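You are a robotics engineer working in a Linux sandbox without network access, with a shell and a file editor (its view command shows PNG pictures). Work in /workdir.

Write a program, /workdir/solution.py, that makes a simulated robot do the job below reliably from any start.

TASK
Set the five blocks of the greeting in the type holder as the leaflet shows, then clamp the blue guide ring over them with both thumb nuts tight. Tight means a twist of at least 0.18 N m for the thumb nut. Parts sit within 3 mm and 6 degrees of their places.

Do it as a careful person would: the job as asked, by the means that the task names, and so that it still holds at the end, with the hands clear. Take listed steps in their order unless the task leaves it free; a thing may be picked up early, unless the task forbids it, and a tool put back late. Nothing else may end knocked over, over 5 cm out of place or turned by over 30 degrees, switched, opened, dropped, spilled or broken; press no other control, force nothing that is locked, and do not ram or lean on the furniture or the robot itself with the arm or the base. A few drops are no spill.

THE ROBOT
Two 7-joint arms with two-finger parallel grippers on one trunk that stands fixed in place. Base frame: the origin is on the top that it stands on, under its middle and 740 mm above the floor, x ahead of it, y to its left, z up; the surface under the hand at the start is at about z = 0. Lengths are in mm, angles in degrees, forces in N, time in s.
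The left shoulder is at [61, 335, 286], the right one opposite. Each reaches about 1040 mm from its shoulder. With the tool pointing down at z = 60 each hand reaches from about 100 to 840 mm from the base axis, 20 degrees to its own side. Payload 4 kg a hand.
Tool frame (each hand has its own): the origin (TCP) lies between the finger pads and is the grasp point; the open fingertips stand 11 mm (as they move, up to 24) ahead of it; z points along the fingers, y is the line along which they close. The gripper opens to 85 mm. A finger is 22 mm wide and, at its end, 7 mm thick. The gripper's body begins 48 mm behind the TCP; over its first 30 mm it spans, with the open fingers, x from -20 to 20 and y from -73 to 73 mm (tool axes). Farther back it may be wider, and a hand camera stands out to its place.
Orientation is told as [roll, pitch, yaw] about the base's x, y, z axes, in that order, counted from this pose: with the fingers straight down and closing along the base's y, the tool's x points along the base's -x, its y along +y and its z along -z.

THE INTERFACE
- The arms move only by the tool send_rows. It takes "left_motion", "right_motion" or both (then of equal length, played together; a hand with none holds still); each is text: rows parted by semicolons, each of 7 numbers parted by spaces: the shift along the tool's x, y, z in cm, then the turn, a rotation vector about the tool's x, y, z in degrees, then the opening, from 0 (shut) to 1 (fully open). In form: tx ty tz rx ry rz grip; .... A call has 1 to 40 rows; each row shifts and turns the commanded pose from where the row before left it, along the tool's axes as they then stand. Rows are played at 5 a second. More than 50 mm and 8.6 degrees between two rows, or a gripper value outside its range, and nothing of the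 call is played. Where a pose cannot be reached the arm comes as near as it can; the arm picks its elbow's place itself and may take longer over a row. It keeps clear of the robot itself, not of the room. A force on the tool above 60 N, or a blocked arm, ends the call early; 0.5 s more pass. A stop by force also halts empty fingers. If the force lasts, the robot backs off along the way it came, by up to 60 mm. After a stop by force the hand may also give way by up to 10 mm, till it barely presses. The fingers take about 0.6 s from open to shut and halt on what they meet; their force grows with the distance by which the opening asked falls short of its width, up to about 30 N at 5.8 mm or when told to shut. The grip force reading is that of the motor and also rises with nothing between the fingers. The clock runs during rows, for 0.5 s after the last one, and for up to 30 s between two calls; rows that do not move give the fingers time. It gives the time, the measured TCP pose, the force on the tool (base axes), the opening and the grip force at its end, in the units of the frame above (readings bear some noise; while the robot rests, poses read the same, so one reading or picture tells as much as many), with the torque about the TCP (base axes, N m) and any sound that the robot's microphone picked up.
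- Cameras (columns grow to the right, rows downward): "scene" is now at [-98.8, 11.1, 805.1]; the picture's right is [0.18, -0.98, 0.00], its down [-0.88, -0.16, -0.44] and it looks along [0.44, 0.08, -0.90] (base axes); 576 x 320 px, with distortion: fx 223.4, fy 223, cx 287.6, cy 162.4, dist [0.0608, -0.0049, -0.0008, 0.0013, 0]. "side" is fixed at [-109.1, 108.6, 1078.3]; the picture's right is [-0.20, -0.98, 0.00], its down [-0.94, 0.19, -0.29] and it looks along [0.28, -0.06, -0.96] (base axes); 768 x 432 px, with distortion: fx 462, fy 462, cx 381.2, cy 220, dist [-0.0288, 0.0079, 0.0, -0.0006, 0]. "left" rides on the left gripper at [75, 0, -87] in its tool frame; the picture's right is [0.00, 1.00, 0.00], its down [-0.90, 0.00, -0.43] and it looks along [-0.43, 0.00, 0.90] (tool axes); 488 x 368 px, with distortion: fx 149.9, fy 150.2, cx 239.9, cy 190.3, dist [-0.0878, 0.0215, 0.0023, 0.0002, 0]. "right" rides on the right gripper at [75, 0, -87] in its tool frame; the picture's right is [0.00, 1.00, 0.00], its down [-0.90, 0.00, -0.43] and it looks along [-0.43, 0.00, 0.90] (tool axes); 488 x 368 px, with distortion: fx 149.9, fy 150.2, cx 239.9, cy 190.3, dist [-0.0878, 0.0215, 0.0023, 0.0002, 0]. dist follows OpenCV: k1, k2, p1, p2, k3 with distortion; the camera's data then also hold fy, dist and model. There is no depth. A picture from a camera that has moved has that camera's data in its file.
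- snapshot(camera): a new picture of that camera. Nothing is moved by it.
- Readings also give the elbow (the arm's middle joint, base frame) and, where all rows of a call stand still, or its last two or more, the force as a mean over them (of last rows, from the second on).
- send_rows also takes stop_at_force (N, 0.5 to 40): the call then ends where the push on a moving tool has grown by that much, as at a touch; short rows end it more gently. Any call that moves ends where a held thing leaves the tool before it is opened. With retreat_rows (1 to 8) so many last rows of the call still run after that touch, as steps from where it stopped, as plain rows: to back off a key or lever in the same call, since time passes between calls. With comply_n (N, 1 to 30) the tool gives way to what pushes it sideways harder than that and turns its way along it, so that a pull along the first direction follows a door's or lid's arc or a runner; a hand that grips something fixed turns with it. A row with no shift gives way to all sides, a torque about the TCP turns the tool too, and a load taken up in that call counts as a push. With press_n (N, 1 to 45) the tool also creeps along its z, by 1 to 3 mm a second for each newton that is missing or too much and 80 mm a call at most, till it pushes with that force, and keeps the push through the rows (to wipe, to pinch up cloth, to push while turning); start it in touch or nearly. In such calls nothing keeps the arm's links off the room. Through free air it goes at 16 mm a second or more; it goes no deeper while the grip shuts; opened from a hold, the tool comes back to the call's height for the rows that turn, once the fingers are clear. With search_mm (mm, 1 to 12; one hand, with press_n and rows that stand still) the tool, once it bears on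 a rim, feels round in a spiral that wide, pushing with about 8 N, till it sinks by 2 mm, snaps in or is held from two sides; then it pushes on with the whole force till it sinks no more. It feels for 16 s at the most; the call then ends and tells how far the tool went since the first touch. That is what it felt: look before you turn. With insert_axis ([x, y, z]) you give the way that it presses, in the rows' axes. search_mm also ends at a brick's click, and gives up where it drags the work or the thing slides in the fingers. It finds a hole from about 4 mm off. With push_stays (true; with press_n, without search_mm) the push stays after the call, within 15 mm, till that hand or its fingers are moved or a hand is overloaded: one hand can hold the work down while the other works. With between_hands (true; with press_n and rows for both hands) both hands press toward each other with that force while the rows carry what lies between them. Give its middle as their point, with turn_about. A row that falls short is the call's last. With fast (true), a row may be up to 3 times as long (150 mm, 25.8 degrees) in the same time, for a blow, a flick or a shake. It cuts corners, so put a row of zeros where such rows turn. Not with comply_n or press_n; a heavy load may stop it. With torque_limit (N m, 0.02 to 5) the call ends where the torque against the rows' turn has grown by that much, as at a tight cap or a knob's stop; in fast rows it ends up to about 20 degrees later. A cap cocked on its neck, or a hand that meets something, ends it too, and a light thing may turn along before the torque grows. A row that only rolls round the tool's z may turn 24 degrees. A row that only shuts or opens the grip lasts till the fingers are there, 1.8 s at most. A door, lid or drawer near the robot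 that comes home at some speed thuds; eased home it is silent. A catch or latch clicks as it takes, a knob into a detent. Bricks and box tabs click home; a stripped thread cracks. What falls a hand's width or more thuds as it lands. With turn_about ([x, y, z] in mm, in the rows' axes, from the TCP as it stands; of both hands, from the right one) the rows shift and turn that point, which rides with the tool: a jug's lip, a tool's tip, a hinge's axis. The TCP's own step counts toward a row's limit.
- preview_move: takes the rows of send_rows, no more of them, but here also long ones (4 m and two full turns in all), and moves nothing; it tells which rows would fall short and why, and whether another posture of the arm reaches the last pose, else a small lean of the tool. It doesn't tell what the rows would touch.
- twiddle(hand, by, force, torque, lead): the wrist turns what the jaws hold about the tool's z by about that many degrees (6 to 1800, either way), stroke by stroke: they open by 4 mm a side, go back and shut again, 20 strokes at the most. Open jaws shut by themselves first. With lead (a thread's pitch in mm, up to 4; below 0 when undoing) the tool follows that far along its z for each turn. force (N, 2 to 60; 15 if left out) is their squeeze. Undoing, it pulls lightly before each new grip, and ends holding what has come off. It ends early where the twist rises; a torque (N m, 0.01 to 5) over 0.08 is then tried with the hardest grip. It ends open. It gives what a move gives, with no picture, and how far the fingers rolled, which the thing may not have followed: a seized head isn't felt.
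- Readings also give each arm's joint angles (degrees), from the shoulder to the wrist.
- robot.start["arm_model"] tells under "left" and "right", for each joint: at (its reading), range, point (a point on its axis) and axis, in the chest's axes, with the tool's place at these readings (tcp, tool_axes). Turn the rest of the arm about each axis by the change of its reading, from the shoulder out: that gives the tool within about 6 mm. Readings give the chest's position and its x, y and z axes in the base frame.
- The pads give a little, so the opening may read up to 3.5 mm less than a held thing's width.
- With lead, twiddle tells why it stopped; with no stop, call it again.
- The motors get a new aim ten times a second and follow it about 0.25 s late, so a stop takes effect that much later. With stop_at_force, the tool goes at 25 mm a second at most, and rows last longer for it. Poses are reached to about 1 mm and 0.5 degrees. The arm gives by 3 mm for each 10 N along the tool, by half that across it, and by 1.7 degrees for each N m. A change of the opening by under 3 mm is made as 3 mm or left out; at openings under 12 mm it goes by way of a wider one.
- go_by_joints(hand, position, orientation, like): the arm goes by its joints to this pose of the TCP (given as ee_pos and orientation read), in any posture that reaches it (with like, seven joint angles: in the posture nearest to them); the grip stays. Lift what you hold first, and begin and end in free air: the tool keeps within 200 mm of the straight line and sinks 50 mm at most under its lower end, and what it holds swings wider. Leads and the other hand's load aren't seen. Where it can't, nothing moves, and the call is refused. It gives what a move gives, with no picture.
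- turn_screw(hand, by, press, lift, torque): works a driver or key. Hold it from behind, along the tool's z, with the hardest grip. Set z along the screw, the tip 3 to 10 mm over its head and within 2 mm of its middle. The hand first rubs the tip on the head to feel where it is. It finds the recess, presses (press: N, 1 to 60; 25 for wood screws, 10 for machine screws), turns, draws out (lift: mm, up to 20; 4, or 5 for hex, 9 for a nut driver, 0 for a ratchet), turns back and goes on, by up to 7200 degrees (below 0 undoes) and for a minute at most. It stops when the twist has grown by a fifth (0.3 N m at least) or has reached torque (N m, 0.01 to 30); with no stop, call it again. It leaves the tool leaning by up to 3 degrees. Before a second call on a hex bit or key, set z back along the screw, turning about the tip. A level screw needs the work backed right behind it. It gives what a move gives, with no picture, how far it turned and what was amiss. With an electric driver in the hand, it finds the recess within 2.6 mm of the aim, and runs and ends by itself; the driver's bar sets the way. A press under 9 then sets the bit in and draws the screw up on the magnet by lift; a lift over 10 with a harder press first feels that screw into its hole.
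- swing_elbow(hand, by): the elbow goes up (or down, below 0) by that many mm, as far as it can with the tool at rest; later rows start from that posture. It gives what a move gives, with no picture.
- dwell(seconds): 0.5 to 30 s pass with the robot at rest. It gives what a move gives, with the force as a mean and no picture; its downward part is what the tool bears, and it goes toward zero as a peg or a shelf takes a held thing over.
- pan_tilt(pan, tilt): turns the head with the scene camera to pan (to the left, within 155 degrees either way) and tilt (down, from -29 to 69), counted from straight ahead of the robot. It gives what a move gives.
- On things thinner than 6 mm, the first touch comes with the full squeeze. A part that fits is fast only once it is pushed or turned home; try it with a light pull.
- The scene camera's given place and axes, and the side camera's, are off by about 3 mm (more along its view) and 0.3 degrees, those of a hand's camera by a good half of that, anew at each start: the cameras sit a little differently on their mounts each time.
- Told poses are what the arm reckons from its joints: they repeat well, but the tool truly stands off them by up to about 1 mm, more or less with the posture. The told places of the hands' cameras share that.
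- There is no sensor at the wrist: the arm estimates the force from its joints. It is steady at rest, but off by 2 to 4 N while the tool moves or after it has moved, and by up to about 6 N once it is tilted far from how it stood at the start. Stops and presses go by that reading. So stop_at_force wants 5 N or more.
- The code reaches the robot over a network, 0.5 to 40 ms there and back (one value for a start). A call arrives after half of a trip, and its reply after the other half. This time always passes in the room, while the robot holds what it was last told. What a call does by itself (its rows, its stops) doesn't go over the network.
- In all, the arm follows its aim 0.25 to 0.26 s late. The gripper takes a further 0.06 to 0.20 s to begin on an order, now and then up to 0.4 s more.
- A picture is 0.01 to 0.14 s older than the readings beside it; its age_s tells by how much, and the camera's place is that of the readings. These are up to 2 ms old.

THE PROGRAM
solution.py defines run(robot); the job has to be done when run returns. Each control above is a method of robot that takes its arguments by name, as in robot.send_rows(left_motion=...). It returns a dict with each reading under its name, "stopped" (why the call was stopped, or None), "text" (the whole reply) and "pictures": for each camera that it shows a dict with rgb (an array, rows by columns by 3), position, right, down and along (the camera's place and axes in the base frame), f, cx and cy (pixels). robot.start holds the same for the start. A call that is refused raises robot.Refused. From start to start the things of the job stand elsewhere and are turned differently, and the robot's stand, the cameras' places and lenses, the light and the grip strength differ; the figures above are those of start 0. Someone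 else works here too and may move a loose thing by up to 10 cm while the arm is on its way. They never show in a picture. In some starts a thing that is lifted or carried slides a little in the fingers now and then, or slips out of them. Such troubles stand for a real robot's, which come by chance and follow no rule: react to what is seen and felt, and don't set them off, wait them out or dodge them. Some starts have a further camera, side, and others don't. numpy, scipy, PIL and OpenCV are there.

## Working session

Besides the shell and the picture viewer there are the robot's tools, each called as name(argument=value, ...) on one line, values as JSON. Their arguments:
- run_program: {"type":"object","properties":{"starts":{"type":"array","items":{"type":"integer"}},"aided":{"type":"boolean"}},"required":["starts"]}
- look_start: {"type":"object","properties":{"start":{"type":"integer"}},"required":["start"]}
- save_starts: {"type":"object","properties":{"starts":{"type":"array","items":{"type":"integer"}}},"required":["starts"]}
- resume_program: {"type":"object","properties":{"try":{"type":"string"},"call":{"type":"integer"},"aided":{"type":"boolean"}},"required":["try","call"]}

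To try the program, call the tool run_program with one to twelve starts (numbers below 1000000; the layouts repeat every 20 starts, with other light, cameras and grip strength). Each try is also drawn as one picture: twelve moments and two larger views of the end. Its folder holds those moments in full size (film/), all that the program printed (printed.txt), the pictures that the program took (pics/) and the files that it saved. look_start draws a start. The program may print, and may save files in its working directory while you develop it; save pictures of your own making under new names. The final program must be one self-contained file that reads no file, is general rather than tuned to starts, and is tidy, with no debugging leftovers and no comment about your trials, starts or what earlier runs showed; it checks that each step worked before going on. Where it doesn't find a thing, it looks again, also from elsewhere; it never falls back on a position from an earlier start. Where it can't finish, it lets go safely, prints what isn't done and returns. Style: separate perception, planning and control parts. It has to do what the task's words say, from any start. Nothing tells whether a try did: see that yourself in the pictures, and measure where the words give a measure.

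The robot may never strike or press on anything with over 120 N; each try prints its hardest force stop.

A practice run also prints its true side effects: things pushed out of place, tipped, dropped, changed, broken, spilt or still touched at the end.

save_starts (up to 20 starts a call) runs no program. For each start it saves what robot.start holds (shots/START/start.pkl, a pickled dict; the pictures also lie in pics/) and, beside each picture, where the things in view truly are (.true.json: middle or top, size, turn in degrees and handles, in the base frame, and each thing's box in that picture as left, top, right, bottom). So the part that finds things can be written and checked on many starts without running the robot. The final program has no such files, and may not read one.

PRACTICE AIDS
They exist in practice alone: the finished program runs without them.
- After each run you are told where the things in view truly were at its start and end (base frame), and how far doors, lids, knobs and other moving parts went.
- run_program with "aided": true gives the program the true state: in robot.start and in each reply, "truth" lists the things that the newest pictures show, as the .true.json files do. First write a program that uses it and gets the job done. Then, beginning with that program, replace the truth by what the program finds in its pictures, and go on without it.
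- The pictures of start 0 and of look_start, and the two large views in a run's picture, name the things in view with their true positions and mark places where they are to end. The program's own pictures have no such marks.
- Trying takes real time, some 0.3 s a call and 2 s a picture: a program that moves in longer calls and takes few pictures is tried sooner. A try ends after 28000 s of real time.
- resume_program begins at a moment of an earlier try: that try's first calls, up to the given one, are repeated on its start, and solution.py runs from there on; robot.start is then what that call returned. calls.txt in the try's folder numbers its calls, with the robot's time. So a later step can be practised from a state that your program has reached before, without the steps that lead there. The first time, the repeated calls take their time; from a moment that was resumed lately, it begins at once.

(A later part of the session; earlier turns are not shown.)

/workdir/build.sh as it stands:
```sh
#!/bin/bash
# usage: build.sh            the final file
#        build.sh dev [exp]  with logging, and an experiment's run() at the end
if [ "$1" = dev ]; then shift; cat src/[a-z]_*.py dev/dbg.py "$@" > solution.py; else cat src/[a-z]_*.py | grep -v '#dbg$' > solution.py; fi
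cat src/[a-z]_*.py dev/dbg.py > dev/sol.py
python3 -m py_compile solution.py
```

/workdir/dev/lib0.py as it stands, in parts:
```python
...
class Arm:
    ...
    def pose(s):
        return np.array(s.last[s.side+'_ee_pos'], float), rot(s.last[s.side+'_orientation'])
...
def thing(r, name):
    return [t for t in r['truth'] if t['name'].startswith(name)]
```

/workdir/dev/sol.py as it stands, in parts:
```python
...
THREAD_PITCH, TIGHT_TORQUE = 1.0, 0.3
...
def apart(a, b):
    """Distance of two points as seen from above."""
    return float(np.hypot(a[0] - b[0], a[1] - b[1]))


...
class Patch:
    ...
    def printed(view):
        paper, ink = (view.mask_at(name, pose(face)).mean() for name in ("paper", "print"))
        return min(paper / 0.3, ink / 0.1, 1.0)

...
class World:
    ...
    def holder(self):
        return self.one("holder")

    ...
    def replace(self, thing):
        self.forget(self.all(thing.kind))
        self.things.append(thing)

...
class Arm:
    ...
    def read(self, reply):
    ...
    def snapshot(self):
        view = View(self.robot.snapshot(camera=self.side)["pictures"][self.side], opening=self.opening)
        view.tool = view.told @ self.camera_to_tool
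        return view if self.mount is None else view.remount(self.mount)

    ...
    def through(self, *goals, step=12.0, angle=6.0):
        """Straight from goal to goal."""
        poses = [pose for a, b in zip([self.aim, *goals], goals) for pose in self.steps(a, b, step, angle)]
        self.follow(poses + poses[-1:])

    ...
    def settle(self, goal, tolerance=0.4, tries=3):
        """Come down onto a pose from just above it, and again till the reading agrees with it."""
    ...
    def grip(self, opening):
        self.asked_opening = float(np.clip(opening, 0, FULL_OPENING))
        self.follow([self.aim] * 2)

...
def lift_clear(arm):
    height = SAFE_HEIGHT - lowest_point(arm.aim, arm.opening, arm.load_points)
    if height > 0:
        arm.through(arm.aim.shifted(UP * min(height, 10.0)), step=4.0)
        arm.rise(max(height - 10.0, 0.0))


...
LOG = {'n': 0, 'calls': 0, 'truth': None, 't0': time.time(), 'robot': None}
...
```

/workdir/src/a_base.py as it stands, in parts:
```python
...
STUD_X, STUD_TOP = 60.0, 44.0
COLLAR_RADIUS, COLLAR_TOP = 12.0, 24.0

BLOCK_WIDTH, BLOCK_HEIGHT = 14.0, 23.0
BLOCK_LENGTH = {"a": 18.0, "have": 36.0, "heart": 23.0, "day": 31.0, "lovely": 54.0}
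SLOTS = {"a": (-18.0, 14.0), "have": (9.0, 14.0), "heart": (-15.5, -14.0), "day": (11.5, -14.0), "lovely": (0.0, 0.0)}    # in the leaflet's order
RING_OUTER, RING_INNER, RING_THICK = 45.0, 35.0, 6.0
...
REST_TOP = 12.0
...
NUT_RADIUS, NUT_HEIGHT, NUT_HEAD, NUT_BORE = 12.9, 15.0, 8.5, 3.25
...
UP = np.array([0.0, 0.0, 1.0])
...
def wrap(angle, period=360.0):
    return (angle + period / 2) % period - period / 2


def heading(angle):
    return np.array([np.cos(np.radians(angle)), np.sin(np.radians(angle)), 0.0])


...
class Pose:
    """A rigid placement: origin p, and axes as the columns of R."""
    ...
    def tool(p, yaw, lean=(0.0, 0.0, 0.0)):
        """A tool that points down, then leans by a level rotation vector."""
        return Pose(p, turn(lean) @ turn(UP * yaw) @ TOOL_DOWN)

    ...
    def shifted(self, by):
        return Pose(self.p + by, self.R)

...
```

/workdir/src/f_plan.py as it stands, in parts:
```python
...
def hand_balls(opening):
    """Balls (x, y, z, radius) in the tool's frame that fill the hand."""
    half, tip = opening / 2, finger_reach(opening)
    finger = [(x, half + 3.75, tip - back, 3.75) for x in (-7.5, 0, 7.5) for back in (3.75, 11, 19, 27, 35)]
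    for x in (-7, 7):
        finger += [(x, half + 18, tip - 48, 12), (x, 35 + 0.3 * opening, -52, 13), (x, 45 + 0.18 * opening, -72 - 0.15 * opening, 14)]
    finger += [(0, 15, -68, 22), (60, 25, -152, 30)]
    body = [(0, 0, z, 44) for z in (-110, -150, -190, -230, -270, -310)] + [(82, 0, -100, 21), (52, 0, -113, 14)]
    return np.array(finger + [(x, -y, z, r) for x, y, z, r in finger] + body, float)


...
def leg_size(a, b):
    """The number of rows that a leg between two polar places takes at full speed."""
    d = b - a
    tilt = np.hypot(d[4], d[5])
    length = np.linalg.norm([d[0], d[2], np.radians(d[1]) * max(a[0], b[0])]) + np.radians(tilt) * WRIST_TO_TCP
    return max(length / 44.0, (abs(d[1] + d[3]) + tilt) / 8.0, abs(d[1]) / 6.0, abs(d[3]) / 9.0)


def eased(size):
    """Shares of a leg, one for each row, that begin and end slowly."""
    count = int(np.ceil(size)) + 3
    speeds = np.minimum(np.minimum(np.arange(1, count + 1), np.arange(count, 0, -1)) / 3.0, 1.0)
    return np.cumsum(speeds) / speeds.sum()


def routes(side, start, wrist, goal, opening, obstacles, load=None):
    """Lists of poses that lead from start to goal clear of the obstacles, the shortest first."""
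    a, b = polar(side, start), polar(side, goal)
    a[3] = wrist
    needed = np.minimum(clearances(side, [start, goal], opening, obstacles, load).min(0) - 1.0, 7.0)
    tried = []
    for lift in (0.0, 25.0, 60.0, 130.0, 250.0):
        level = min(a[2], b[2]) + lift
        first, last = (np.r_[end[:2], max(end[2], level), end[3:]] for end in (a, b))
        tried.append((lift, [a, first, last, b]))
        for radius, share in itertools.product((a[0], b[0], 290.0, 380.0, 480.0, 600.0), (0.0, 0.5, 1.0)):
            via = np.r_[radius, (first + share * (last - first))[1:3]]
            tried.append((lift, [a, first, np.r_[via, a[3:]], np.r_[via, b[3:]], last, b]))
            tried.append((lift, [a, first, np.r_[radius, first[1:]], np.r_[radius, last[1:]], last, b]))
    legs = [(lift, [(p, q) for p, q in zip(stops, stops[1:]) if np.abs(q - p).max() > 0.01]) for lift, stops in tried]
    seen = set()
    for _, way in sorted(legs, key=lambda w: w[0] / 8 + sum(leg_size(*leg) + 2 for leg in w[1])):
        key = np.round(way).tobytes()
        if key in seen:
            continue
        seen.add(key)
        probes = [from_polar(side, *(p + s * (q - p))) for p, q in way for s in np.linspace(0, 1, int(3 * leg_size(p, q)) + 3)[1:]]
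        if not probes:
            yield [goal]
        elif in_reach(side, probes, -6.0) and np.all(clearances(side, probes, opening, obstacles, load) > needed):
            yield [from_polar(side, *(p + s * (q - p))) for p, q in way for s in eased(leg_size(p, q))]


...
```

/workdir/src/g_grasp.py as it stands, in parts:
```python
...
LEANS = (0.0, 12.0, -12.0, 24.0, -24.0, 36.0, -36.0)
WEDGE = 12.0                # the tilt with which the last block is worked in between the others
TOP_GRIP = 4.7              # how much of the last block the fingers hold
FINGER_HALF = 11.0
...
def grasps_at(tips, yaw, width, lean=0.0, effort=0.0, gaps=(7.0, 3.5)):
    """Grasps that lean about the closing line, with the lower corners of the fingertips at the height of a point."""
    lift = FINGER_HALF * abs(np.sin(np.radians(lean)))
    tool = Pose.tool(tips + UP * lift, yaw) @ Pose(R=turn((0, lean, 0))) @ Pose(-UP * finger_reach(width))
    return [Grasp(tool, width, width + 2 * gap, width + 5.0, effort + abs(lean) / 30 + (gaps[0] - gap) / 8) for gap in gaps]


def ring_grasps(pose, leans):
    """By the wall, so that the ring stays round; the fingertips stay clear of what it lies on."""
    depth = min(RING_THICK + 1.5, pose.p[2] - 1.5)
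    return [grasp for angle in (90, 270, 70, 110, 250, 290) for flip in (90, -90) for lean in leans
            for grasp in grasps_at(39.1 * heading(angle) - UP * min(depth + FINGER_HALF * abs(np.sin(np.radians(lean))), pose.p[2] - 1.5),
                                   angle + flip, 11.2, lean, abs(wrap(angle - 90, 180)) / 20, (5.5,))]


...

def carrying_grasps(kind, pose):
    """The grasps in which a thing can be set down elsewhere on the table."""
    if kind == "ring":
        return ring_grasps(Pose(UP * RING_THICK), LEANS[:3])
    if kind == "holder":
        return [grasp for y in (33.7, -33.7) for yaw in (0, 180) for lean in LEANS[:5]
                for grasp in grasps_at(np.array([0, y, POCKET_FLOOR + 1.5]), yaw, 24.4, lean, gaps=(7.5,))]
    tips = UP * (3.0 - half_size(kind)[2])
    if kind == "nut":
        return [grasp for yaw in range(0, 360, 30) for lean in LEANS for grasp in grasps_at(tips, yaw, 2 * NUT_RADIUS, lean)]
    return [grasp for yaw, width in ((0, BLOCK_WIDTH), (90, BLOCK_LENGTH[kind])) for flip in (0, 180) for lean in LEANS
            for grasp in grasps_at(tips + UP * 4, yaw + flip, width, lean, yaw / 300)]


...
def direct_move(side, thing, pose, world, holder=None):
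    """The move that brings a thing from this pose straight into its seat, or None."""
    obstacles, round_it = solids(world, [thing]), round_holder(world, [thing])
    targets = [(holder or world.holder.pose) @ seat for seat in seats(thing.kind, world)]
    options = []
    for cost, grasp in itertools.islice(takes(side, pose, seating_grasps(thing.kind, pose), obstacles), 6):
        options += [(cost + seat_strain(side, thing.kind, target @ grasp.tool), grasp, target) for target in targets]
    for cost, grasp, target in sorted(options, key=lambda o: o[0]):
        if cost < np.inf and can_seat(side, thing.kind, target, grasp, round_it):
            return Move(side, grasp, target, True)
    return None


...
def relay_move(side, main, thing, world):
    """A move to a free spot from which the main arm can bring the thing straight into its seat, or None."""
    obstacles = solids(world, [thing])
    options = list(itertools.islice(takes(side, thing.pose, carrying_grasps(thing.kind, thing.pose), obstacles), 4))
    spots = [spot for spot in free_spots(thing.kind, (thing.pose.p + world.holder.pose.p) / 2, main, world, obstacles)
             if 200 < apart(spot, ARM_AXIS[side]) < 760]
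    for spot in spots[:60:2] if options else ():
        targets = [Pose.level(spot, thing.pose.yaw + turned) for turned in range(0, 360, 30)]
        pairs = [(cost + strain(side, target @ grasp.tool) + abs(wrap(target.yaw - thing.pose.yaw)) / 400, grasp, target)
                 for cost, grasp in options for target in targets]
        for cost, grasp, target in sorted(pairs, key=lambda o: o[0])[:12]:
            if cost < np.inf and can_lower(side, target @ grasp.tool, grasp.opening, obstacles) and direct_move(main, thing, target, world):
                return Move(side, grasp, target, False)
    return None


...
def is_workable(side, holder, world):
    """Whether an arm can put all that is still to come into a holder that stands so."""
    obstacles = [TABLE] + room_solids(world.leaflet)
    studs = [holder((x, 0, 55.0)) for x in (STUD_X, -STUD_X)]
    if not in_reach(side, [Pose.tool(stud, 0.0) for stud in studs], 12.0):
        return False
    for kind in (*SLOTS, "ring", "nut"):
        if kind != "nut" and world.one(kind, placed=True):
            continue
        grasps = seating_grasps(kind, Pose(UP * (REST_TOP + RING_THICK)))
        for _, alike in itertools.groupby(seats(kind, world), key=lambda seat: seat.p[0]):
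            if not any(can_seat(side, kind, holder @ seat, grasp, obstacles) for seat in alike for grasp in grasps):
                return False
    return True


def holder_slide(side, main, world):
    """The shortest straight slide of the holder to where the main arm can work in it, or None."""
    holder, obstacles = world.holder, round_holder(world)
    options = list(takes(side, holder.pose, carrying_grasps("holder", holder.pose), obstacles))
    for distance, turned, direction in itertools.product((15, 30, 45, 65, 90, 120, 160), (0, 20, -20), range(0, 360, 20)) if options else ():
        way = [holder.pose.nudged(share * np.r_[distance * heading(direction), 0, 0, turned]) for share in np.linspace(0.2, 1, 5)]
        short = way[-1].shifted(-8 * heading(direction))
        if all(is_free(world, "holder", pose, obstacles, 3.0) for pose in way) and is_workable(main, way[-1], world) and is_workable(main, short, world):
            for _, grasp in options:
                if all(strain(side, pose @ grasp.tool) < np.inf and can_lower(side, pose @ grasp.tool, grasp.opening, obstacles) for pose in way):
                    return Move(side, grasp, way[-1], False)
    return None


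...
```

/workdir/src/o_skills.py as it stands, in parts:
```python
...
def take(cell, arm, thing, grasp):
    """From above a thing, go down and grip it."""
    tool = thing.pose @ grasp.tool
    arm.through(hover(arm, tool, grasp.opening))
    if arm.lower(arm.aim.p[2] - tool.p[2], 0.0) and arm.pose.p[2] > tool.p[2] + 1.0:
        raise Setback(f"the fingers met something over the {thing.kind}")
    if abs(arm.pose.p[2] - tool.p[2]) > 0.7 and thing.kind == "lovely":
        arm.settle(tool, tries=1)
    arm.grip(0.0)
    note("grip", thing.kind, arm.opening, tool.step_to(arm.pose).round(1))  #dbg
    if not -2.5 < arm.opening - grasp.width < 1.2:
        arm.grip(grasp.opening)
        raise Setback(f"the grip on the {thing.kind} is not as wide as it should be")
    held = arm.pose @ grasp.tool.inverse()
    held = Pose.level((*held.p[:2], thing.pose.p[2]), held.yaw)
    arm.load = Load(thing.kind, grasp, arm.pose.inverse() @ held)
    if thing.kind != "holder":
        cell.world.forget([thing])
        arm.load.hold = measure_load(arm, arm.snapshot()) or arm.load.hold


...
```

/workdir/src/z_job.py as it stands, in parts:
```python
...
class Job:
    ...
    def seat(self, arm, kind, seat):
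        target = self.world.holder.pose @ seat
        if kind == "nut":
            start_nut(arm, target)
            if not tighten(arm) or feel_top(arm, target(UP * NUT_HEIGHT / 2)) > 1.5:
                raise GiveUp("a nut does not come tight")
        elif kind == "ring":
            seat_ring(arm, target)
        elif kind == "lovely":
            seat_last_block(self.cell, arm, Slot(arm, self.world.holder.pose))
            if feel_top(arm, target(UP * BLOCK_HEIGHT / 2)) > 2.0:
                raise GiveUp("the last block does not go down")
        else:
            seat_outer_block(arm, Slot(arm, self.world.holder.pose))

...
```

View /workdir/runs/013_start4/film.png

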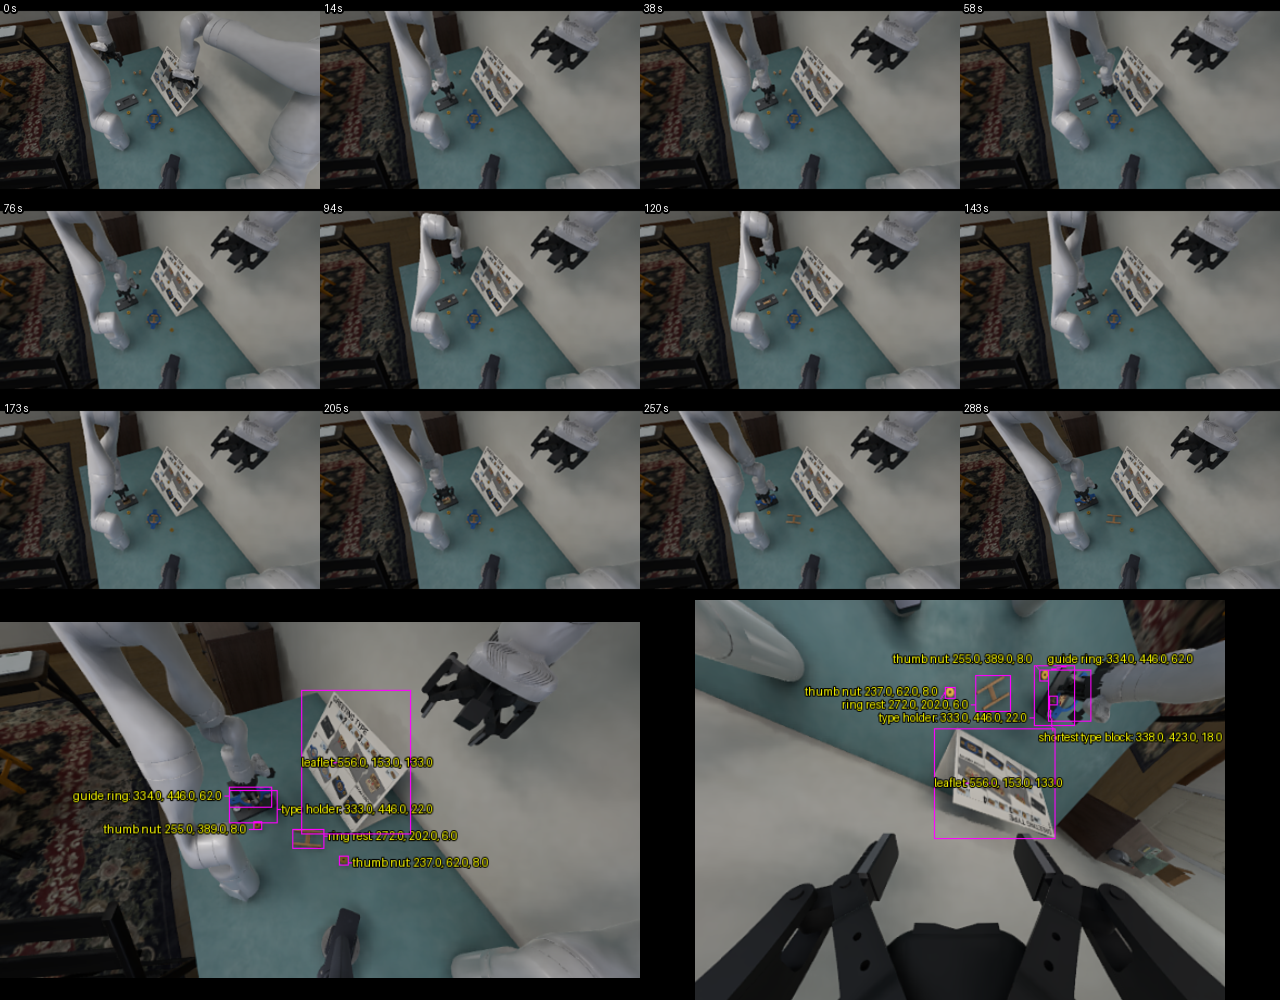

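```bash
cd /workdir && python3 - <<'EOF'
def sub(p, a, b, n=1):
    s=open(p).read(); assert s.count(a)>=1, (p,a); open(p,'w').write(s.replace(a,b))
sub('src/f_plan.py','''    finger = [(x, half + 3.75, tip - back, 3.75) for x in (-7.5, 0, 7.5) for back in (3.75, 11, 19, 27, 35)]
''','''    finger = [(x, half + 3.5, tip - back, 3.5) for x in (-7.5, 0, 7.5) for back in (3.5, 11, 19, 27, 35)]
    finger += [(x, half + out, tip - back, 3.5) for x in (-7, 0, 7) for out, back in ((9, 9), (9, 16), (10.5, 23), (13, 30))]
''')
sub('src/f_plan.py',"for s in eased(leg_size(p, q))]","for s in eased(leg_size(p, q) * (1.0 if load is None else 1.5))]")
sub('src/g_grasp.py','TOP_GRIP = 4.7              # how much of the last block the fingers hold','TOP_GRIP = 4.7              # the fingers are thin over this length, and thicker behind it')
s=open('src/g_grasp.py').read()
a=s.index('def ring_grasps'); b=s.index('def carrying_grasps')
s=s[:a]+'''def ring_grasps(angles, leans):
    """By the wall, so that the ring stays round."""
    return [grasp for angle in angles for flip in (90, -90) for lean in leans
            for grasp in grasps_at(39.1 * heading(angle) - UP * TOP_GRIP, angle + flip, 11.2, lean, abs(wrap(angle - 90, 180)) / 60, (5.5,))]


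def seating_grasps(kind):
    """The grasps in which a thing can be put into its seat. Beside a row of blocks only the fingers' thin ends have room."""
    if kind == "ring":
        return ring_grasps((90, 270), LEANS[:5])
    if kind == "nut":
        return [grasp for yaw in range(0, 360, 15) for grasp in grasps_at(UP * (4 - NUT_HEIGHT / 2), yaw, 2 * NUT_RADIUS)]
    if kind == "lovely":
        return [grasp for yaw in (90, 270) for grasp in grasps_at(UP * (BLOCK_HEIGHT / 2 - TOP_GRIP), yaw, BLOCK_LENGTH[kind])]
    depths = (11.0, TOP_GRIP) if SLOTS[kind][1] > 0 else (TOP_GRIP,)
    return [grasp for yaw in (0, 180) for depth in depths
            for grasp in grasps_at(UP * (BLOCK_HEIGHT / 2 - depth), yaw, BLOCK_WIDTH, effort=(depths[0] - depth) / 10)]


'''+s[b:]
s=s.replace("def carrying_grasps(kind, pose):","def carrying_grasps(kind):").replace("return ring_grasps(Pose(UP * RING_THICK), LEANS[:3])","return ring_grasps((90, 270, 65, 115, 245, 295, 40, 140, 220, 320), LEANS[:5])")
s=s.replace("seating_grasps(thing.kind, pose)","seating_grasps(thing.kind)").replace("carrying_grasps(thing.kind, thing.pose)","carrying_grasps(thing.kind)")
s=s.replace("seating_grasps(kind, Pose(UP * (REST_TOP + RING_THICK)))","seating_grasps(kind)").replace('carrying_grasps("holder", holder.pose)','carrying_grasps("holder")')
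s=s.replace('''for lean in LEANS
            for grasp in grasps_at(tips + UP * 4, yaw + flip, width, lean, yaw / 300)]''','''for lean in LEANS
            for up in (4, 15) for grasp in grasps_at(tips + UP * up, yaw + flip, width, lean, yaw / 300 + up / 20)]''')
open('src/g_grasp.py','w').write(s)
sub('src/o_skills.py','''    if abs(arm.pose.p[2] - tool.p[2]) > 0.7 and thing.kind == "lovely":
        arm.settle(tool, tries=1)
''','''    if abs(arm.pose.p[2] - tool.p[2]) > 0.6:
        arm.through(arm.aim.shifted(UP * 4), arm.aim.shifted(UP * 0.7 * (tool.p[2] - arm.pose.p[2])))
''')
sub('src/a_base.py','COLLAR_RADIUS, COLLAR_TOP = 12.0, 24.0','COLLAR_RADIUS, COLLAR_TOP = 12.0, 24.0')
sub('src/z_job.py','NUT_HEIGHT / 2)) > 1.5','NUT_HEIGHT / 2)) > 2.5')
EOF
./build.sh dev; time python3 dev/t7.py
```

```text
 0 right [(1.1, 'r'), (1.1, 'r'), (8.3, 'l'), (9.3, 'l')] t0.5 | a | have R(r,0,w36) | heart | day | lovely | ring | nut | nut
 1 left [(1.3, 'l'), (1.3, 'l'), (2.8, 'r'), (3.8, 'r')] t0.5 | a | have R(l,12,w36) | heart | day | lovely | ring | nut | nut
 2 left [(0.1, 'l'), (0.1, 'l'), (5.2, 'r'), (6.2, 'r')] t0.4 | a | have | heart | day | lovely | ring | nut | nut
 3 right [(3.5, 'r'), (4.5, 'r'), (5.5, 'l'), (6.5, 'l')] t0.5 | a | have R(r,12,w36) | heart R(r,12,w14) | day R(r,12,w31) | lovely | ring | nut | nut
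 4 left [(1.8, 'l'), (1.8, 'l'), (21.4, 'r'), (21.4, 'r')] t0.5 | a | have | heart | day | lovely | ring | nut | nut R(l,12,w25)
 5 left [(1.3, 'l'), (1.3, 'l'), (9.9, 'r'), (9.9, 'r')] t0.5 | a | have | heart | day | lovely | ring | nut R(l,12,w25) | nut
 6 left [(1.1, 'l'), (1.1, 'l'), (2.4, 'r'), (3.4, 'r')] t0.5 | a | have | heart | day | lovely R(l,12,w14) | ring | nut | nut
 7 left [(0.6, 'l'), (0.6, 'l'), (19.8, 'r'), (19.8, 'r')] t0.4 | a | have | heart | day | lovely | ring lean12 | nut | nut
 8 right [(3.1, 'r'), (3.1, 'r'), (6.3, 'l'), (6.3, 'l')] t0.4 | a R(r,24,w14) | have | heart R(r,24,w14) | day | lovely | ring | nut | nut
 9 right [(5.7, 'r'), (5.7, 'r'), (9.6, 'l'), (10.6, 'l')] t0.5 | a R(l,0,w14) | have | heart R(r,24,w23) | day | lovely R(r,12,w54) | ring | nut | nut
10 left [(1.3, 'l'), (2.3, 'l'), (15.5, 'r'), (15.5, 'r')] t0.5 | a | have | heart | day | lovely | ring | nut R(l,12,w25) | nut
11 left [(2.3, 'l'), (2.3, 'l'), (11.7, 'r'), (11.7, 'r')] t0.4 | a | have | heart | day | lovely | ring | nut R(l,11,w25) | nut R(l,24,w25)
12 left [(2.5, 'l'), (2.5, 'l'), (7.5, 'r'), (7.5, 'r')] t0.4 | a | have | heart | day | lovely R(l,12,w54) | ring | nut R(l,24,w25) | nut
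13 right [(0.2, 'r'), (0.2, 'r'), (1.4, 'l'), (1.4, 'l')] t0.4 | a | have | heart | day | lovely | ring | nut | nut
14 right [(5.0, 'r'), (6.0, 'r'), (15.6, 'l'), (15.6, 'l')] t0.6 | a R(r,24,w14) | have R(r,12,w36) | heart | day R(r,12,w31) | lovely | ring | nut R(r,24,w25) | nut
15 left [(1.3, 'l'), (1.3, 'l'), (3.8, 'r'), (4.8, 'r')] t0.5 | a R(l,12,w18) | have | heart | day | lovely | ring | nut | nut
16 left [(9.7, 'l'), (9.7, 'l'), (15.2, 'r'), (15.2, 'r')] t0.6 SLIDE l [ 50.  42. -20.] t0.8 | a | have | heart | day | lovely | ring | nut | nut
17 left [(0.4, 'l'), (0.4, 'l'), (23.2, 'r'), (23.2, 'r')] t0.5 | a | have | heart | day | lovely | ring | nut | nut
18 left [(0.4, 'l'), (1.4, 'l'), (8.6, 'r'), (8.6, 'r')] t0.5 | a | have | heart | day | lovely | ring | nut | nut
19 right [(6.8, 'r'), (6.8, 'r'), (15.0, 'l'), (15.0, 'l')] t0.6 | a R(r,12,w14) | have R(r,36,w14) | heart | day R(l,0,w14) | lovely R(r,12,w54) | ring | nut | nut
real	0m14.939s
user	0m14.704s
sys	0m0.348s
```

```bash
cd /workdir && cat > dev/exp9.py <<'EOF'
plain_tighten = tighten
def tighten(arm):
    if not LOG.get('second'):
        LOG['second'] = True
        return plain_tighten(arm)
    arm.load = None
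    def yaw():
        r = arm.robot.snapshot(camera=arm.side)
        return [(t['centre'], t['yaw']) for t in r['truth'] if 'nut' in t['name'] and apart(t['centre'], arm.pose.p) < 20]
    for torque in (0.12, 0.2, 0.3, 0.3, 0.45, 0.6, 0.9):
        for _ in range(4):
            arm.read(arm.robot.twiddle(hand=arm.side, by=1800 if torque < 0.15 else 300, lead=THREAD_PITCH, torque=torque))
            arm.aim, arm.asked_opening = arm.pose, arm.opening
            print('TORQUE', torque, arm.pose.p, yaw(), [l for l in arm.reply['text'].split('\n') if not l.startswith(('left_', 'right_', 'chest', 'head', 't:'))])
            if arm.stopped or torque > 0.15: break
    arm.grip(2 * NUT_RADIUS + 13)
    lift_clear(arm)
    return True
EOF
./build.sh dev dev/exp9.py
```

```text
(no output)
```

run_program(starts=[7,8,9,16], aided=true)

```text
start 7: the program ran to its end; ended at 885 s after 545 calls; force stops 0; side effects: none; picture: runs/016_start7/film.png
truly, at the start (base frame, mm): type holder middle [382.0, 293.0, 22.0], turned -135.0 degrees; have type block middle [516.0, 428.0, 12.0], turned -86.0 degrees; shortest type block middle [515.0, 283.0, 12.0], turned 93.0 degrees; day type block middle [605.0, 550.0, 12.0], turned 122.0 degrees; heart type block middle [620.0, 433.0, 12.0], turned 73.0 degrees; lovely type block middle [511.0, 552.0, 12.0], turned 59.0 degrees; guide ring middle [176.0, 158.0, 15.0], turned -120.0 degrees; thumb nut middle [453.0, 379.0, 8.0], turned -139.0 degrees; thumb nut middle [409.0, 459.0, 8.0], turned -63.0 degrees; leaflet middle [605.0, 163.0, 133.0], turned -131.0 degrees; ring rest middle [176.0, 158.0, 6.0], turned -120.0 degrees
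truly, at the end (base frame, mm): type holder middle [381.0, 293.0, 22.0], turned -136.0 degrees; have type block middle [377.0, 310.0, 18.0], turned 44.0 degrees; shortest type block middle [358.0, 291.0, 18.0], turned 44.0 degrees; day type block middle [399.0, 291.0, 18.0], turned 44.0 degrees; heart type block middle [380.0, 272.0, 18.0], turned 44.0 degrees; lovely type block middle [381.0, 293.0, 18.0], turned 44.0 degrees; guide ring middle [380.0, 294.0, 28.0], turned -135.0 degrees; thumb nut middle [445.0, 424.0, 8.0], turned 156.0 degrees; thumb nut middle [338.0, 252.0, 38.0], turned -177.0 degrees; ring rest middle [176.0, 158.0, 6.0], turned -119.0 degrees
66] hint unknown [178. 161.  12.] 3 4.0
   [469] elbow [179. 232. 677.] [218.9 277.2 672.1]
   [470] view [246. 176.  65.]
   [470] identify [172. 158.  12.] 2411 [('have', 0.33), ('day', 0.347)]
   [470] hint unknown [346. 319.   0.] 3 2.0
   [473] view [347. 355.  65.]
   [473] holder fit [380.42 294.1   -0.07] yaw 44.16 tilt 0.01 1.0 76 42
   [473] hint unknown [451. 429.  12.] 3 3.92
   [476] view [442. 465.  65.]
   [476] holder fit [379.99 294.02   0.  ] yaw 44.06 tilt 0.00 0.7 33 18
   [476] identify [452. 425.  12.] 181 [('nut', 0.248)]
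   [485] hint unknown [346. 319.   0.] 4 2.0
   [488] view [310. 321.  66.]
   [488] holder fit [380.53 293.43  -0.23] yaw 44.25 tilt 0.01 1.0 76 42
   [488] identify [451. 416.  12.] 131 [('heart', 0.283), ('day', 0.318), ('nut', 0.38)]
   [488] hint unknown [451. 416.  12.] 4 6.6
   [491] view [415. 409.  65.]
   [491] holder fit [380.03 293.75  -0.01] yaw 44.15 tilt 0.00 0.7 43 19
   [491] identify [452. 427.  12.] 204 [('nut', 0.187)]
   [491] hint unknown [172. 158.  12.] 4 9.0
   [494] view [161. 176.  68.]
   [494] identify [183. 152.  12.] 2465 [('heart', 0.297), ('have', 0.368)]
   [497] view [677. 555.  65.]
   [500] view [552. 416.  65.]
   [503] view [426. 284.  66.]
   [503] holder fit [380.72 293.81  -0.02] yaw 44.45 tilt 0.00 0.54 35 22
   [503] identify [457. 419.  12.] 112 [('heart', 0.234), ('a', 0.292), ('nut', 0.299)]
   [503] hint holder [381. 293.  -0.] 1 0.0
   [506] view [346. 298.  66.]
   [506] holder fit [380.34 293.68   0.06] yaw 44.24 tilt 0.00 0.94 74 42
   [506] identify [452. 416.  12.] 137 [('heart', 0.255), ('a', 0.342), ('nut', 0.346)]
   [509] view [310. 155.  65.]
   [509] holder fit [385.22 289.03  -0.25] yaw 44.56 tilt 0.01 0.4 28 14
   [509] hint holder [380. 294.   0.] 1 0.0
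   [512] view [344. 299.  66.]
   [512] holder fit [380.27 293.66  -0.15] yaw 44.25 tilt 0.01 0.96 75 42
   [512] identify [452. 415.  12.] 136 [('heart', 0.26), ('a', 0.281), ('nut', 0.346)]
   [515] view [196.  26.  65.]
   [518] elbow [119. 188. 678.] [168.1 207.  674.1]
   [519] view [152. 112.  65.]
   [522] view [237. 272.  77.]
   [525] view [325. 426.  65.]
   [525] holder fit [381.98 293.41  -0.24] yaw 45.38 tilt 0.01 0.62 36 22
   [528] view [441. 566.  65.]
   [528] identify [453. 428.  12.] 162 [('nut', 0.361)]
   [531] view [563. 708.  66.]
   [534] view [425. 813.  65.]
   [537] view [300. 669.  65.]
   [540] view [187. 535.  63.]
   [543] view [-30. 181.  76.]
Not done: nut (nut not found)

start 8: the program ran to its end; ended at 835 s after 502 calls; force stops 0; side effects: none; picture: runs/016_start8/film.png
truly, at the start (base frame, mm): type holder middle [347.0, 284.0, 22.0], turned -42.0 degrees; have type block middle [447.0, 126.0, 12.0], turned 4.0 degrees; shortest type block middle [249.0, 420.0, 12.0], turned -64.0 degrees; day type block middle [393.0, 48.0, 12.0], turned -24.0 degrees; heart type block middle [505.0, 336.0, 12.0], turned 58.0 degrees; lovely type block middle [381.0, 149.0, 12.0], turned -131.0 degrees; guide ring middle [235.0, -26.0, 15.0], turned -141.0 degrees; thumb nut middle [46.0, 110.0, 8.0], turned -145.0 degrees; thumb nut middle [283.0, 115.0, 8.0], turned 59.0 degrees; leaflet middle [547.0, -45.0, 133.0], turned -135.0 degrees; ring rest middle [235.0, -26.0, 6.0], turned -141.0 degrees
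truly, at the end (base frame, mm): type holder middle [347.0, 283.0, 22.0], turned -42.0 degrees; have type block middle [333.0, 276.0, 18.0], turned 138.0 degrees; shortest type block middle [355.0, 246.0, 24.0], turned 107.0 degrees; day type block middle [348.0, 315.0, 22.0], turned 130.0 degrees; heart type block middle [366.0, 294.0, 22.0], turned 131.0 degrees; lovely type block middle [347.0, 283.0, 18.0], turned 135.0 degrees; guide ring middle [376.0, 318.0, 24.0], turned -114.0 degrees; thumb nut middle [46.0, 110.0, 8.0], turned -145.0 degrees; thumb nut middle [391.0, 243.0, 38.0], turned 62.0 degrees; ring rest middle [235.0, -25.0, 6.0], turned -141.0 degrees; leaflet middle [547.0, -45.0, 133.0], turned -135.0 degrees
ilt 0.04 0.86 140 26
   [436] ring fit [179.94 193.62   5.46] yaw -97.63 tilt 1.03 0.76 93 25
   [436] move ring right True [179.94 193.62   5.46] yaw -97.63 tilt 1.03 [347.37 283.89  29.68] yaw -42.14 tilt 0.04
   [440] view [140. 198.  78.]
   [440] holder fit [345.96 282.39   0.04] yaw 136.25 tilt 0.00 1.0 23 5
   [440] ring fit [179.95 193.52   4.75] yaw -97.80 tilt 0.42 0.78 100 29
   [440] move ring right True [179.95 193.52   4.75] yaw -97.80 tilt 0.42 [347.37 283.89  29.68] yaw -42.14 tilt 0.04
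   [444] view [139. 194.  80.]
   [444] ring fit [180.16 193.46   4.92] yaw -97.69 tilt 0.96 0.76 92 26
   [447] grip ring 10.4 [-0.3  0.4  0.2 -0.   0.2  0.2]
   [448] in hand ring [ 0.83  0.46 -0.36  0.53 -0.49 -0.55] 0.644
   [453] view [349. 228.  81.]
   [453] holder fit [347.15 284.28   0.24] yaw 137.99 tilt 0.00 0.83 86 20
   [453] track nut [-0.   0.1 -0. ] 0.082
   [453] in hand ring [-4.78  0.65  2.19  2.8  -3.72  5.69] 0.607
   [458] settle [ 0.28 -0.15  0.17  0.01 -0.15  0.02]
   [460] peck (0, 0) [ 0.   0.9  3.1  0.3 -0.6  0.1]
   [463] wiggle (0.6, 0) [-0.7  1.2  2.3  0.2 -0.2  0.3]
   [465] wiggle (-0.6, 0) [ 0.3  1.3  1.7  0.2 -0.   0.2]
   [466] view [324. 251.  53.]
   [466] peek before release 9.6 [-0.5, -0.5, 4.4]
   [468] view [324. 250.  53.]
   [468] peek after release 15.9 [0.2, 0.3, 0.2]
   [471] view [324. 250.  80.]
   [471] holder fit [347.06 283.82  -0.07] yaw 137.62 tilt 0.00 0.82 28 34
== checkpoint 471 ['nut'] real 875
   [471] move nut right True [282.67 117.44   7.47] yaw 0.00 tilt 0.00 [391.73 244.12  37.74] yaw 2.99 tilt 0.00
   [475] view [282. 118.  76.]
   [475] holder fit [347.64 283.83   0.  ] yaw 137.78 tilt 0.00 0.29 16 8
   [475] track nut [ 1.  -0.6  0. ] 0.075
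   [478] grip nut 26.1 [-0.1  0.8 -0.   0.2  0.1  0.2]
   [479] in hand nut [-0.32  0.19  0.01  0.   -0.    0.  ] 0.121
   [484] view [375. 214.  82.]
   [484] holder fit [347.82 283.97  -0.06] yaw 137.84 tilt 0.00 0.56 43 28
   [487] view [331. 253.  64.]
   [487] holder fit [347.3  283.88  -0.15] yaw 137.77 tilt 0.01 0.73 54 32
   [487] in hand nut [ 0.23 -0.01  0.    0.   -0.    0.  ] 0.142
   [492] settle [ 0.16 -0.14 -0.1  -0.45  0.01 -0.13]
   [496] peck (0, 0) [ 1.1  0.9  7.3  0.5 -0.1  0.1]
   [497] twiddle [391.5 243.2  63.5] 38.9 720.0
   [498] twiddle [391.4 242.7  61.3] 38.9 792.7
   [499] STOP it turns too hard, or the strokes slip, at about 0.27 N m
   [499] twiddle [391.4 241.9  59.7] 38.9 832.2
Not done: nut, nut (a nut does not come tight)

start 9: the program ran to its end; ended at 953 s after 354 calls; force stops 0; side effects: none; picture: runs/016_start9/film.png
truly, at the start (base frame, mm): type holder middle [269.0, 231.0, 22.0], turned 2.0 degrees; have type block middle [277.0, 140.0, 12.0], turned -156.0 degrees; shortest type block middle [208.0, 598.0, 12.0], turned 165.0 degrees; day type block middle [217.0, 340.0, 12.0], turned 170.0 degrees; heart type block middle [241.0, 406.0, 12.0], turned -146.0 degrees; lovely type block middle [341.0, 349.0, 12.0], turned -51.0 degrees; guide ring middle [385.0, 80.0, 15.0], turned -67.0 degrees; thumb nut middle [477.0, 229.0, 8.0], turned 147.0 degrees; thumb nut middle [130.0, 135.0, 8.0], turned 27.0 degrees; ring rest middle [385.0, 80.0, 6.0], turned -67.0 degrees; leaflet middle [619.0, 255.0, 133.0], turned -90.0 degrees
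truly, at the end (base frame, mm): type holder middle [269.0, 230.0, 22.0], turned 1.0 degrees; have type block middle [278.0, 245.0, 18.0], turned 1.0 degrees; shortest type block middle [251.0, 244.0, 18.0], turned 1.0 degrees; day type block middle [281.0, 216.0, 18.0], turned 1.0 degrees; heart type block middle [254.0, 216.0, 18.0], turned 1.0 degrees; lovely type block middle [269.0, 230.0, 18.0], turned 1.0 degrees; guide ring middle [270.0, 231.0, 28.0], turned -179.0 degrees; thumb nut middle [329.0, 232.0, 38.0], turned 118.0 degrees; thumb nut middle [209.0, 229.0, 38.0], turned 5.0 degrees; ring rest middle [386.0, 80.0, 6.0], turned -67.0 degrees; leaflet middle [619.0, 255.0, 133.0], turned -90.0 degrees
2 536.2
   [298] STOP the twist at the wrist rose to the torque asked for
   [298] twiddle [209.4 229.4  61. ] 38.2 584.6
   [304] pressed 0.6
   [307] view [211. 228.  78.]
   [307] holder fit [269.48 230.14  -0.03] yaw 1.72 tilt 0.00 0.97 39 36
== checkpoint 307 ['nut'] real 840
   [307] move nut right True [477.38 227.52   7.49] yaw -0.00 tilt 0.00 [330.05 232.    37.73] yaw 1.49 tilt 0.01
   [311] view [478. 228.  76.]
   [311] track nut [0.5 0.7 0. ] 0.056
   [314] grip nut 26.1 [-0.3  0.4 -0.2 -0.3 -0.1  0.2]
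   [315] in hand nut [-0.14 -0.43  0.02 -0.    0.    0.  ] 0.103
   [320] view [315. 201.  82.]
   [320] holder fit [269.85 230.28   0.23] yaw 1.66 tilt 0.01 0.89 64 28
   [320] in hand nut [0.07 0.11 0.02 0.   0.   0.  ] 0.13
   [324] settle [ 0.21  0.03  0.09  0.09 -0.04  0.06]
   [326] peck (0, 0) [-0.5  0.2  6.8 -0.1  0.  -0.1]
TORQUE 0.12 [329.5 231.6  62.1] [([329.0, 232.0, 42.0], -33.0)] ['fingers rolled: 900.0', 'strokes: 6']
TORQUE 0.12 [329.6 231.6  60.7] [([329.0, 232.0, 39.0], 144.0)] ['fingers rolled: 900.0', 'strokes: 6']
   [331] STOP the twist at the wrist rose to the torque asked for
TORQUE 0.12 [329.6 231.4  60.5] [([329.0, 232.0, 38.0], 133.0)] ['fingers rolled: 360.0', 'strokes: 5', 'stopped: the twist at the wrist rose to the torque asked for']
   [333] STOP the twist at the wrist rose to the torque asked for
TORQUE 0.2 [329.6 231.2  60.4] [([329.0, 232.0, 38.0], 129.0)] ['fingers rolled: 2.0', 'strokes: 2', 'stopped: the twist at the wrist rose to the torque asked for']
   [335] STOP the twist at the wrist rose to the torque asked for
TORQUE 0.3 [330.  231.6  60.2] [([329.0, 232.0, 38.0], 124.0)] ['fingers rolled: 60.0', 'strokes: 3', 'stopped: the twist at the wrist rose to the torque asked for']
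   [337] STOP the twist at the wrist rose to the torque asked for
TORQUE 0.3 [330.  231.4  59.9] [([329.0, 232.0, 38.0], 123.0)] ['fingers rolled: 113.0', 'strokes: 4', 'stopped: the twist at the wrist rose to the torque asked for']
TORQUE 0.45 [329.8 231.3  59.9] [([329.0, 232.0, 38.0], 121.0)] ['fingers rolled: 300.0', 'strokes: 3']
TORQUE 0.6 [330.4 231.8  59.7] [([329.0, 232.0, 38.0], 119.0)] ['fingers rolled: 300.0', 'strokes: 3']
TORQUE 0.9 [329.9 230.7  60. ] [([329.0, 232.0, 38.0], 118.0)] ['fingers rolled: 300.0', 'strokes: 4']
   [351] pressed 0.6
   [354] view [331. 232.  79.]
   [354] holder fit [276.2  228.58   0.  ] yaw 2.09 tilt 0.00 0.45 15 5
Done: the greeting is set, and the ring is clamped with both nuts tight.

start 16: the program ran to its end; ended at 232 s after 173 calls; force stops 0; side effects: none; picture: runs/016_start16/film.png
truly, at the start (base frame, mm): type holder middle [243.0, 444.0, 22.0], turned 173.0 degrees; have type block middle [418.0, 203.0, 12.0], turned 178.0 degrees; shortest type block middle [534.0, 337.0, 12.0], turned 24.0 degrees; day type block middle [486.0, 308.0, 12.0], turned -116.0 degrees; heart type block middle [374.0, 380.0, 12.0], turned 85.0 degrees; lovely type block middle [445.0, 336.0, 12.0], turned 31.0 degrees; guide ring middle [208.0, 165.0, 15.0], turned -108.0 degrees; thumb nut middle [459.0, 238.0, 8.0], turned -129.0 degrees; thumb nut middle [338.0, 340.0, 8.0], turned 135.0 degrees; leaflet middle [486.0, 51.0, 133.0], turned -133.0 degrees; ring rest middle [208.0, 165.0, 6.0], turned -108.0 degrees
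truly, at the end (base frame, mm): type holder middle [289.0, 484.0, 22.0], turned 156.0 degrees; have type block middle [436.0, 202.0, 7.0], turned 141.0 degrees; shortest type block middle [300.0, 463.0, 18.0], turned 156.0 degrees; day type block middle [486.0, 308.0, 12.0], turned -116.0 degrees; heart type block middle [374.0, 380.0, 12.0], turned 85.0 degrees; lovely type block middle [445.0, 336.0, 12.0], turned 31.0 degrees; guide ring middle [208.0, 165.0, 15.0], turned -108.0 degrees; thumb nut middle [459.0, 238.0, 8.0], turned -129.0 degrees; thumb nut middle [338.0, 340.0, 8.0], turned 135.0 degrees; ring rest middle [208.0, 165.0, 6.0], turned -108.0 degrees
] 907 []
   [104] hint unknown [437. 203.  12.] 1 1.0
   [107] view [403. 215.  65.]
   [107] track lovely [ 0.2 -0.8  0.1] 0.122
   [107] sureness lovely 1.14
   [107] track day [ 0.1 -0.7 -0.1] 0.082
   [107] sureness day 2.15
   [107] track nut [ 0.1 -0.5  0. ] 0.072
   [107] identify [437. 202.  12.] 850 []
   [107] hint unknown [437. 202.  12.] 2 2.0
   [110] view [434. 197.  65.]
   [110] track day [0.  0.8 0.1] 0.068
   [110] track nut [0.  0.7 0. ] 0.071
   [110] track nut [ 0.3 -3.   0. ] 0.091
   [110] identify [437. 204.  12.] 945 []
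   [114] hint unknown [437. 204.  12.] 3 4.93
   [118] view [447. 237.  65.]
   [118] track day [-0.2 -0.7  0.1] 0.069
   [118] track nut [-0.3 -0.9 -0. ] 0.06
   [118] identify [436. 202.  12.] 891 []
   [127] hint unknown [436. 202.  12.] 4 9.73
   [130] view [401. 214.  63.]
   [130] track lovely [ 0.   0.1 -0. ] 0.122
   [130] sureness lovely 1.34
   [130] track day [ 0.2 -0.1  0. ] 0.08
   [130] track nut [ 0.3  0.3 -0. ] 0.074
   [130] identify [437. 202.  12.] 843 []
   [133] view [573. 445.  65.]
   [136] view [442. 316.  65.]
   [136] track lovely [1.  1.6 0. ] 0.075
   [136] sureness lovely 1.8
   [136] track day [ 1.   1.5 -0.5] 0.059
   [136] track nut [ 1.  1. -0.] 0.065
   [136] identify [439. 205.  12.] 1122 []
   [139] view [317. 192.  65.]
   [139] ring fit [208.29 198.31  19.48] yaw -161.91 tilt 0.08 0.04 1 0
   [139] track nut [-2.5 -1.4  0. ] 0.07
   [139] identify [435. 201.  12.] 968 [('a', 0.157)]
   [142] view [201.  68.  65.]
   [142] ring fit [193.56 152.45  15.67] yaw 79.21 tilt 5.28 0.12 8 8
   [145] view [ 85. -65.  65.]
   [148] view [ 90. 174.  67.]
   [148] ring fit [207.6  165.31  16.53] yaw -107.61 tilt 0.14 0.99 152 25
   [151] view [208. 270.  75.]
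   [151] ring fit [232.09 187.6   27.55] yaw -96.89 tilt 6.53 0.18 14 19
   [154] view [338. 399.  66.]
   [154] holder fit [288.52 484.09   0.12] yaw 155.83 tilt 0.06 0.98 180 35
   [154] track lovely [-1.1  2.  -0.6] 0.142
   [154] sureness lovely 1.86
   [154] track heart [-0.5  2.9 -1.3] 0.064
   [154] track nut [-0.5  2.9 -0. ] 0.068
   [157] elbow [295. 447. 615.] [319.1 399.  611.1]
   [158] view [474. 536.  65.]
   [161] view [362. 650.  65.]
   [164] view [233. 512.  66.]
   [164] holder fit [288.76 484.98   0.15] yaw 155.97 tilt 0.01 0.95 62 26
   [167] elbow [157. 450. 677.] [197.1 418.2 673.9]
   [168] view [172. 442.  75.]
   [171] view [-101.  302.   77.]
Not done: have, heart, day, lovely, ring, nut, nut (have not found)
```

```bash
cd /workdir; cat > dev/sum.sh <<'EOF'
#!/bin/bash
for d in runs/$1*; do echo "=== $d"; grep -E "checkpoint|Trying|STOP|SOUND|move |peck|wiggle|pressed|no way|mount|wedge|preview|height|pushed|TORQUE|one:|stray" $d/printed.txt | cut -c1-${2:-130} ; done
EOF
chmod +x dev/sum.sh
```

```text
(no output)
```

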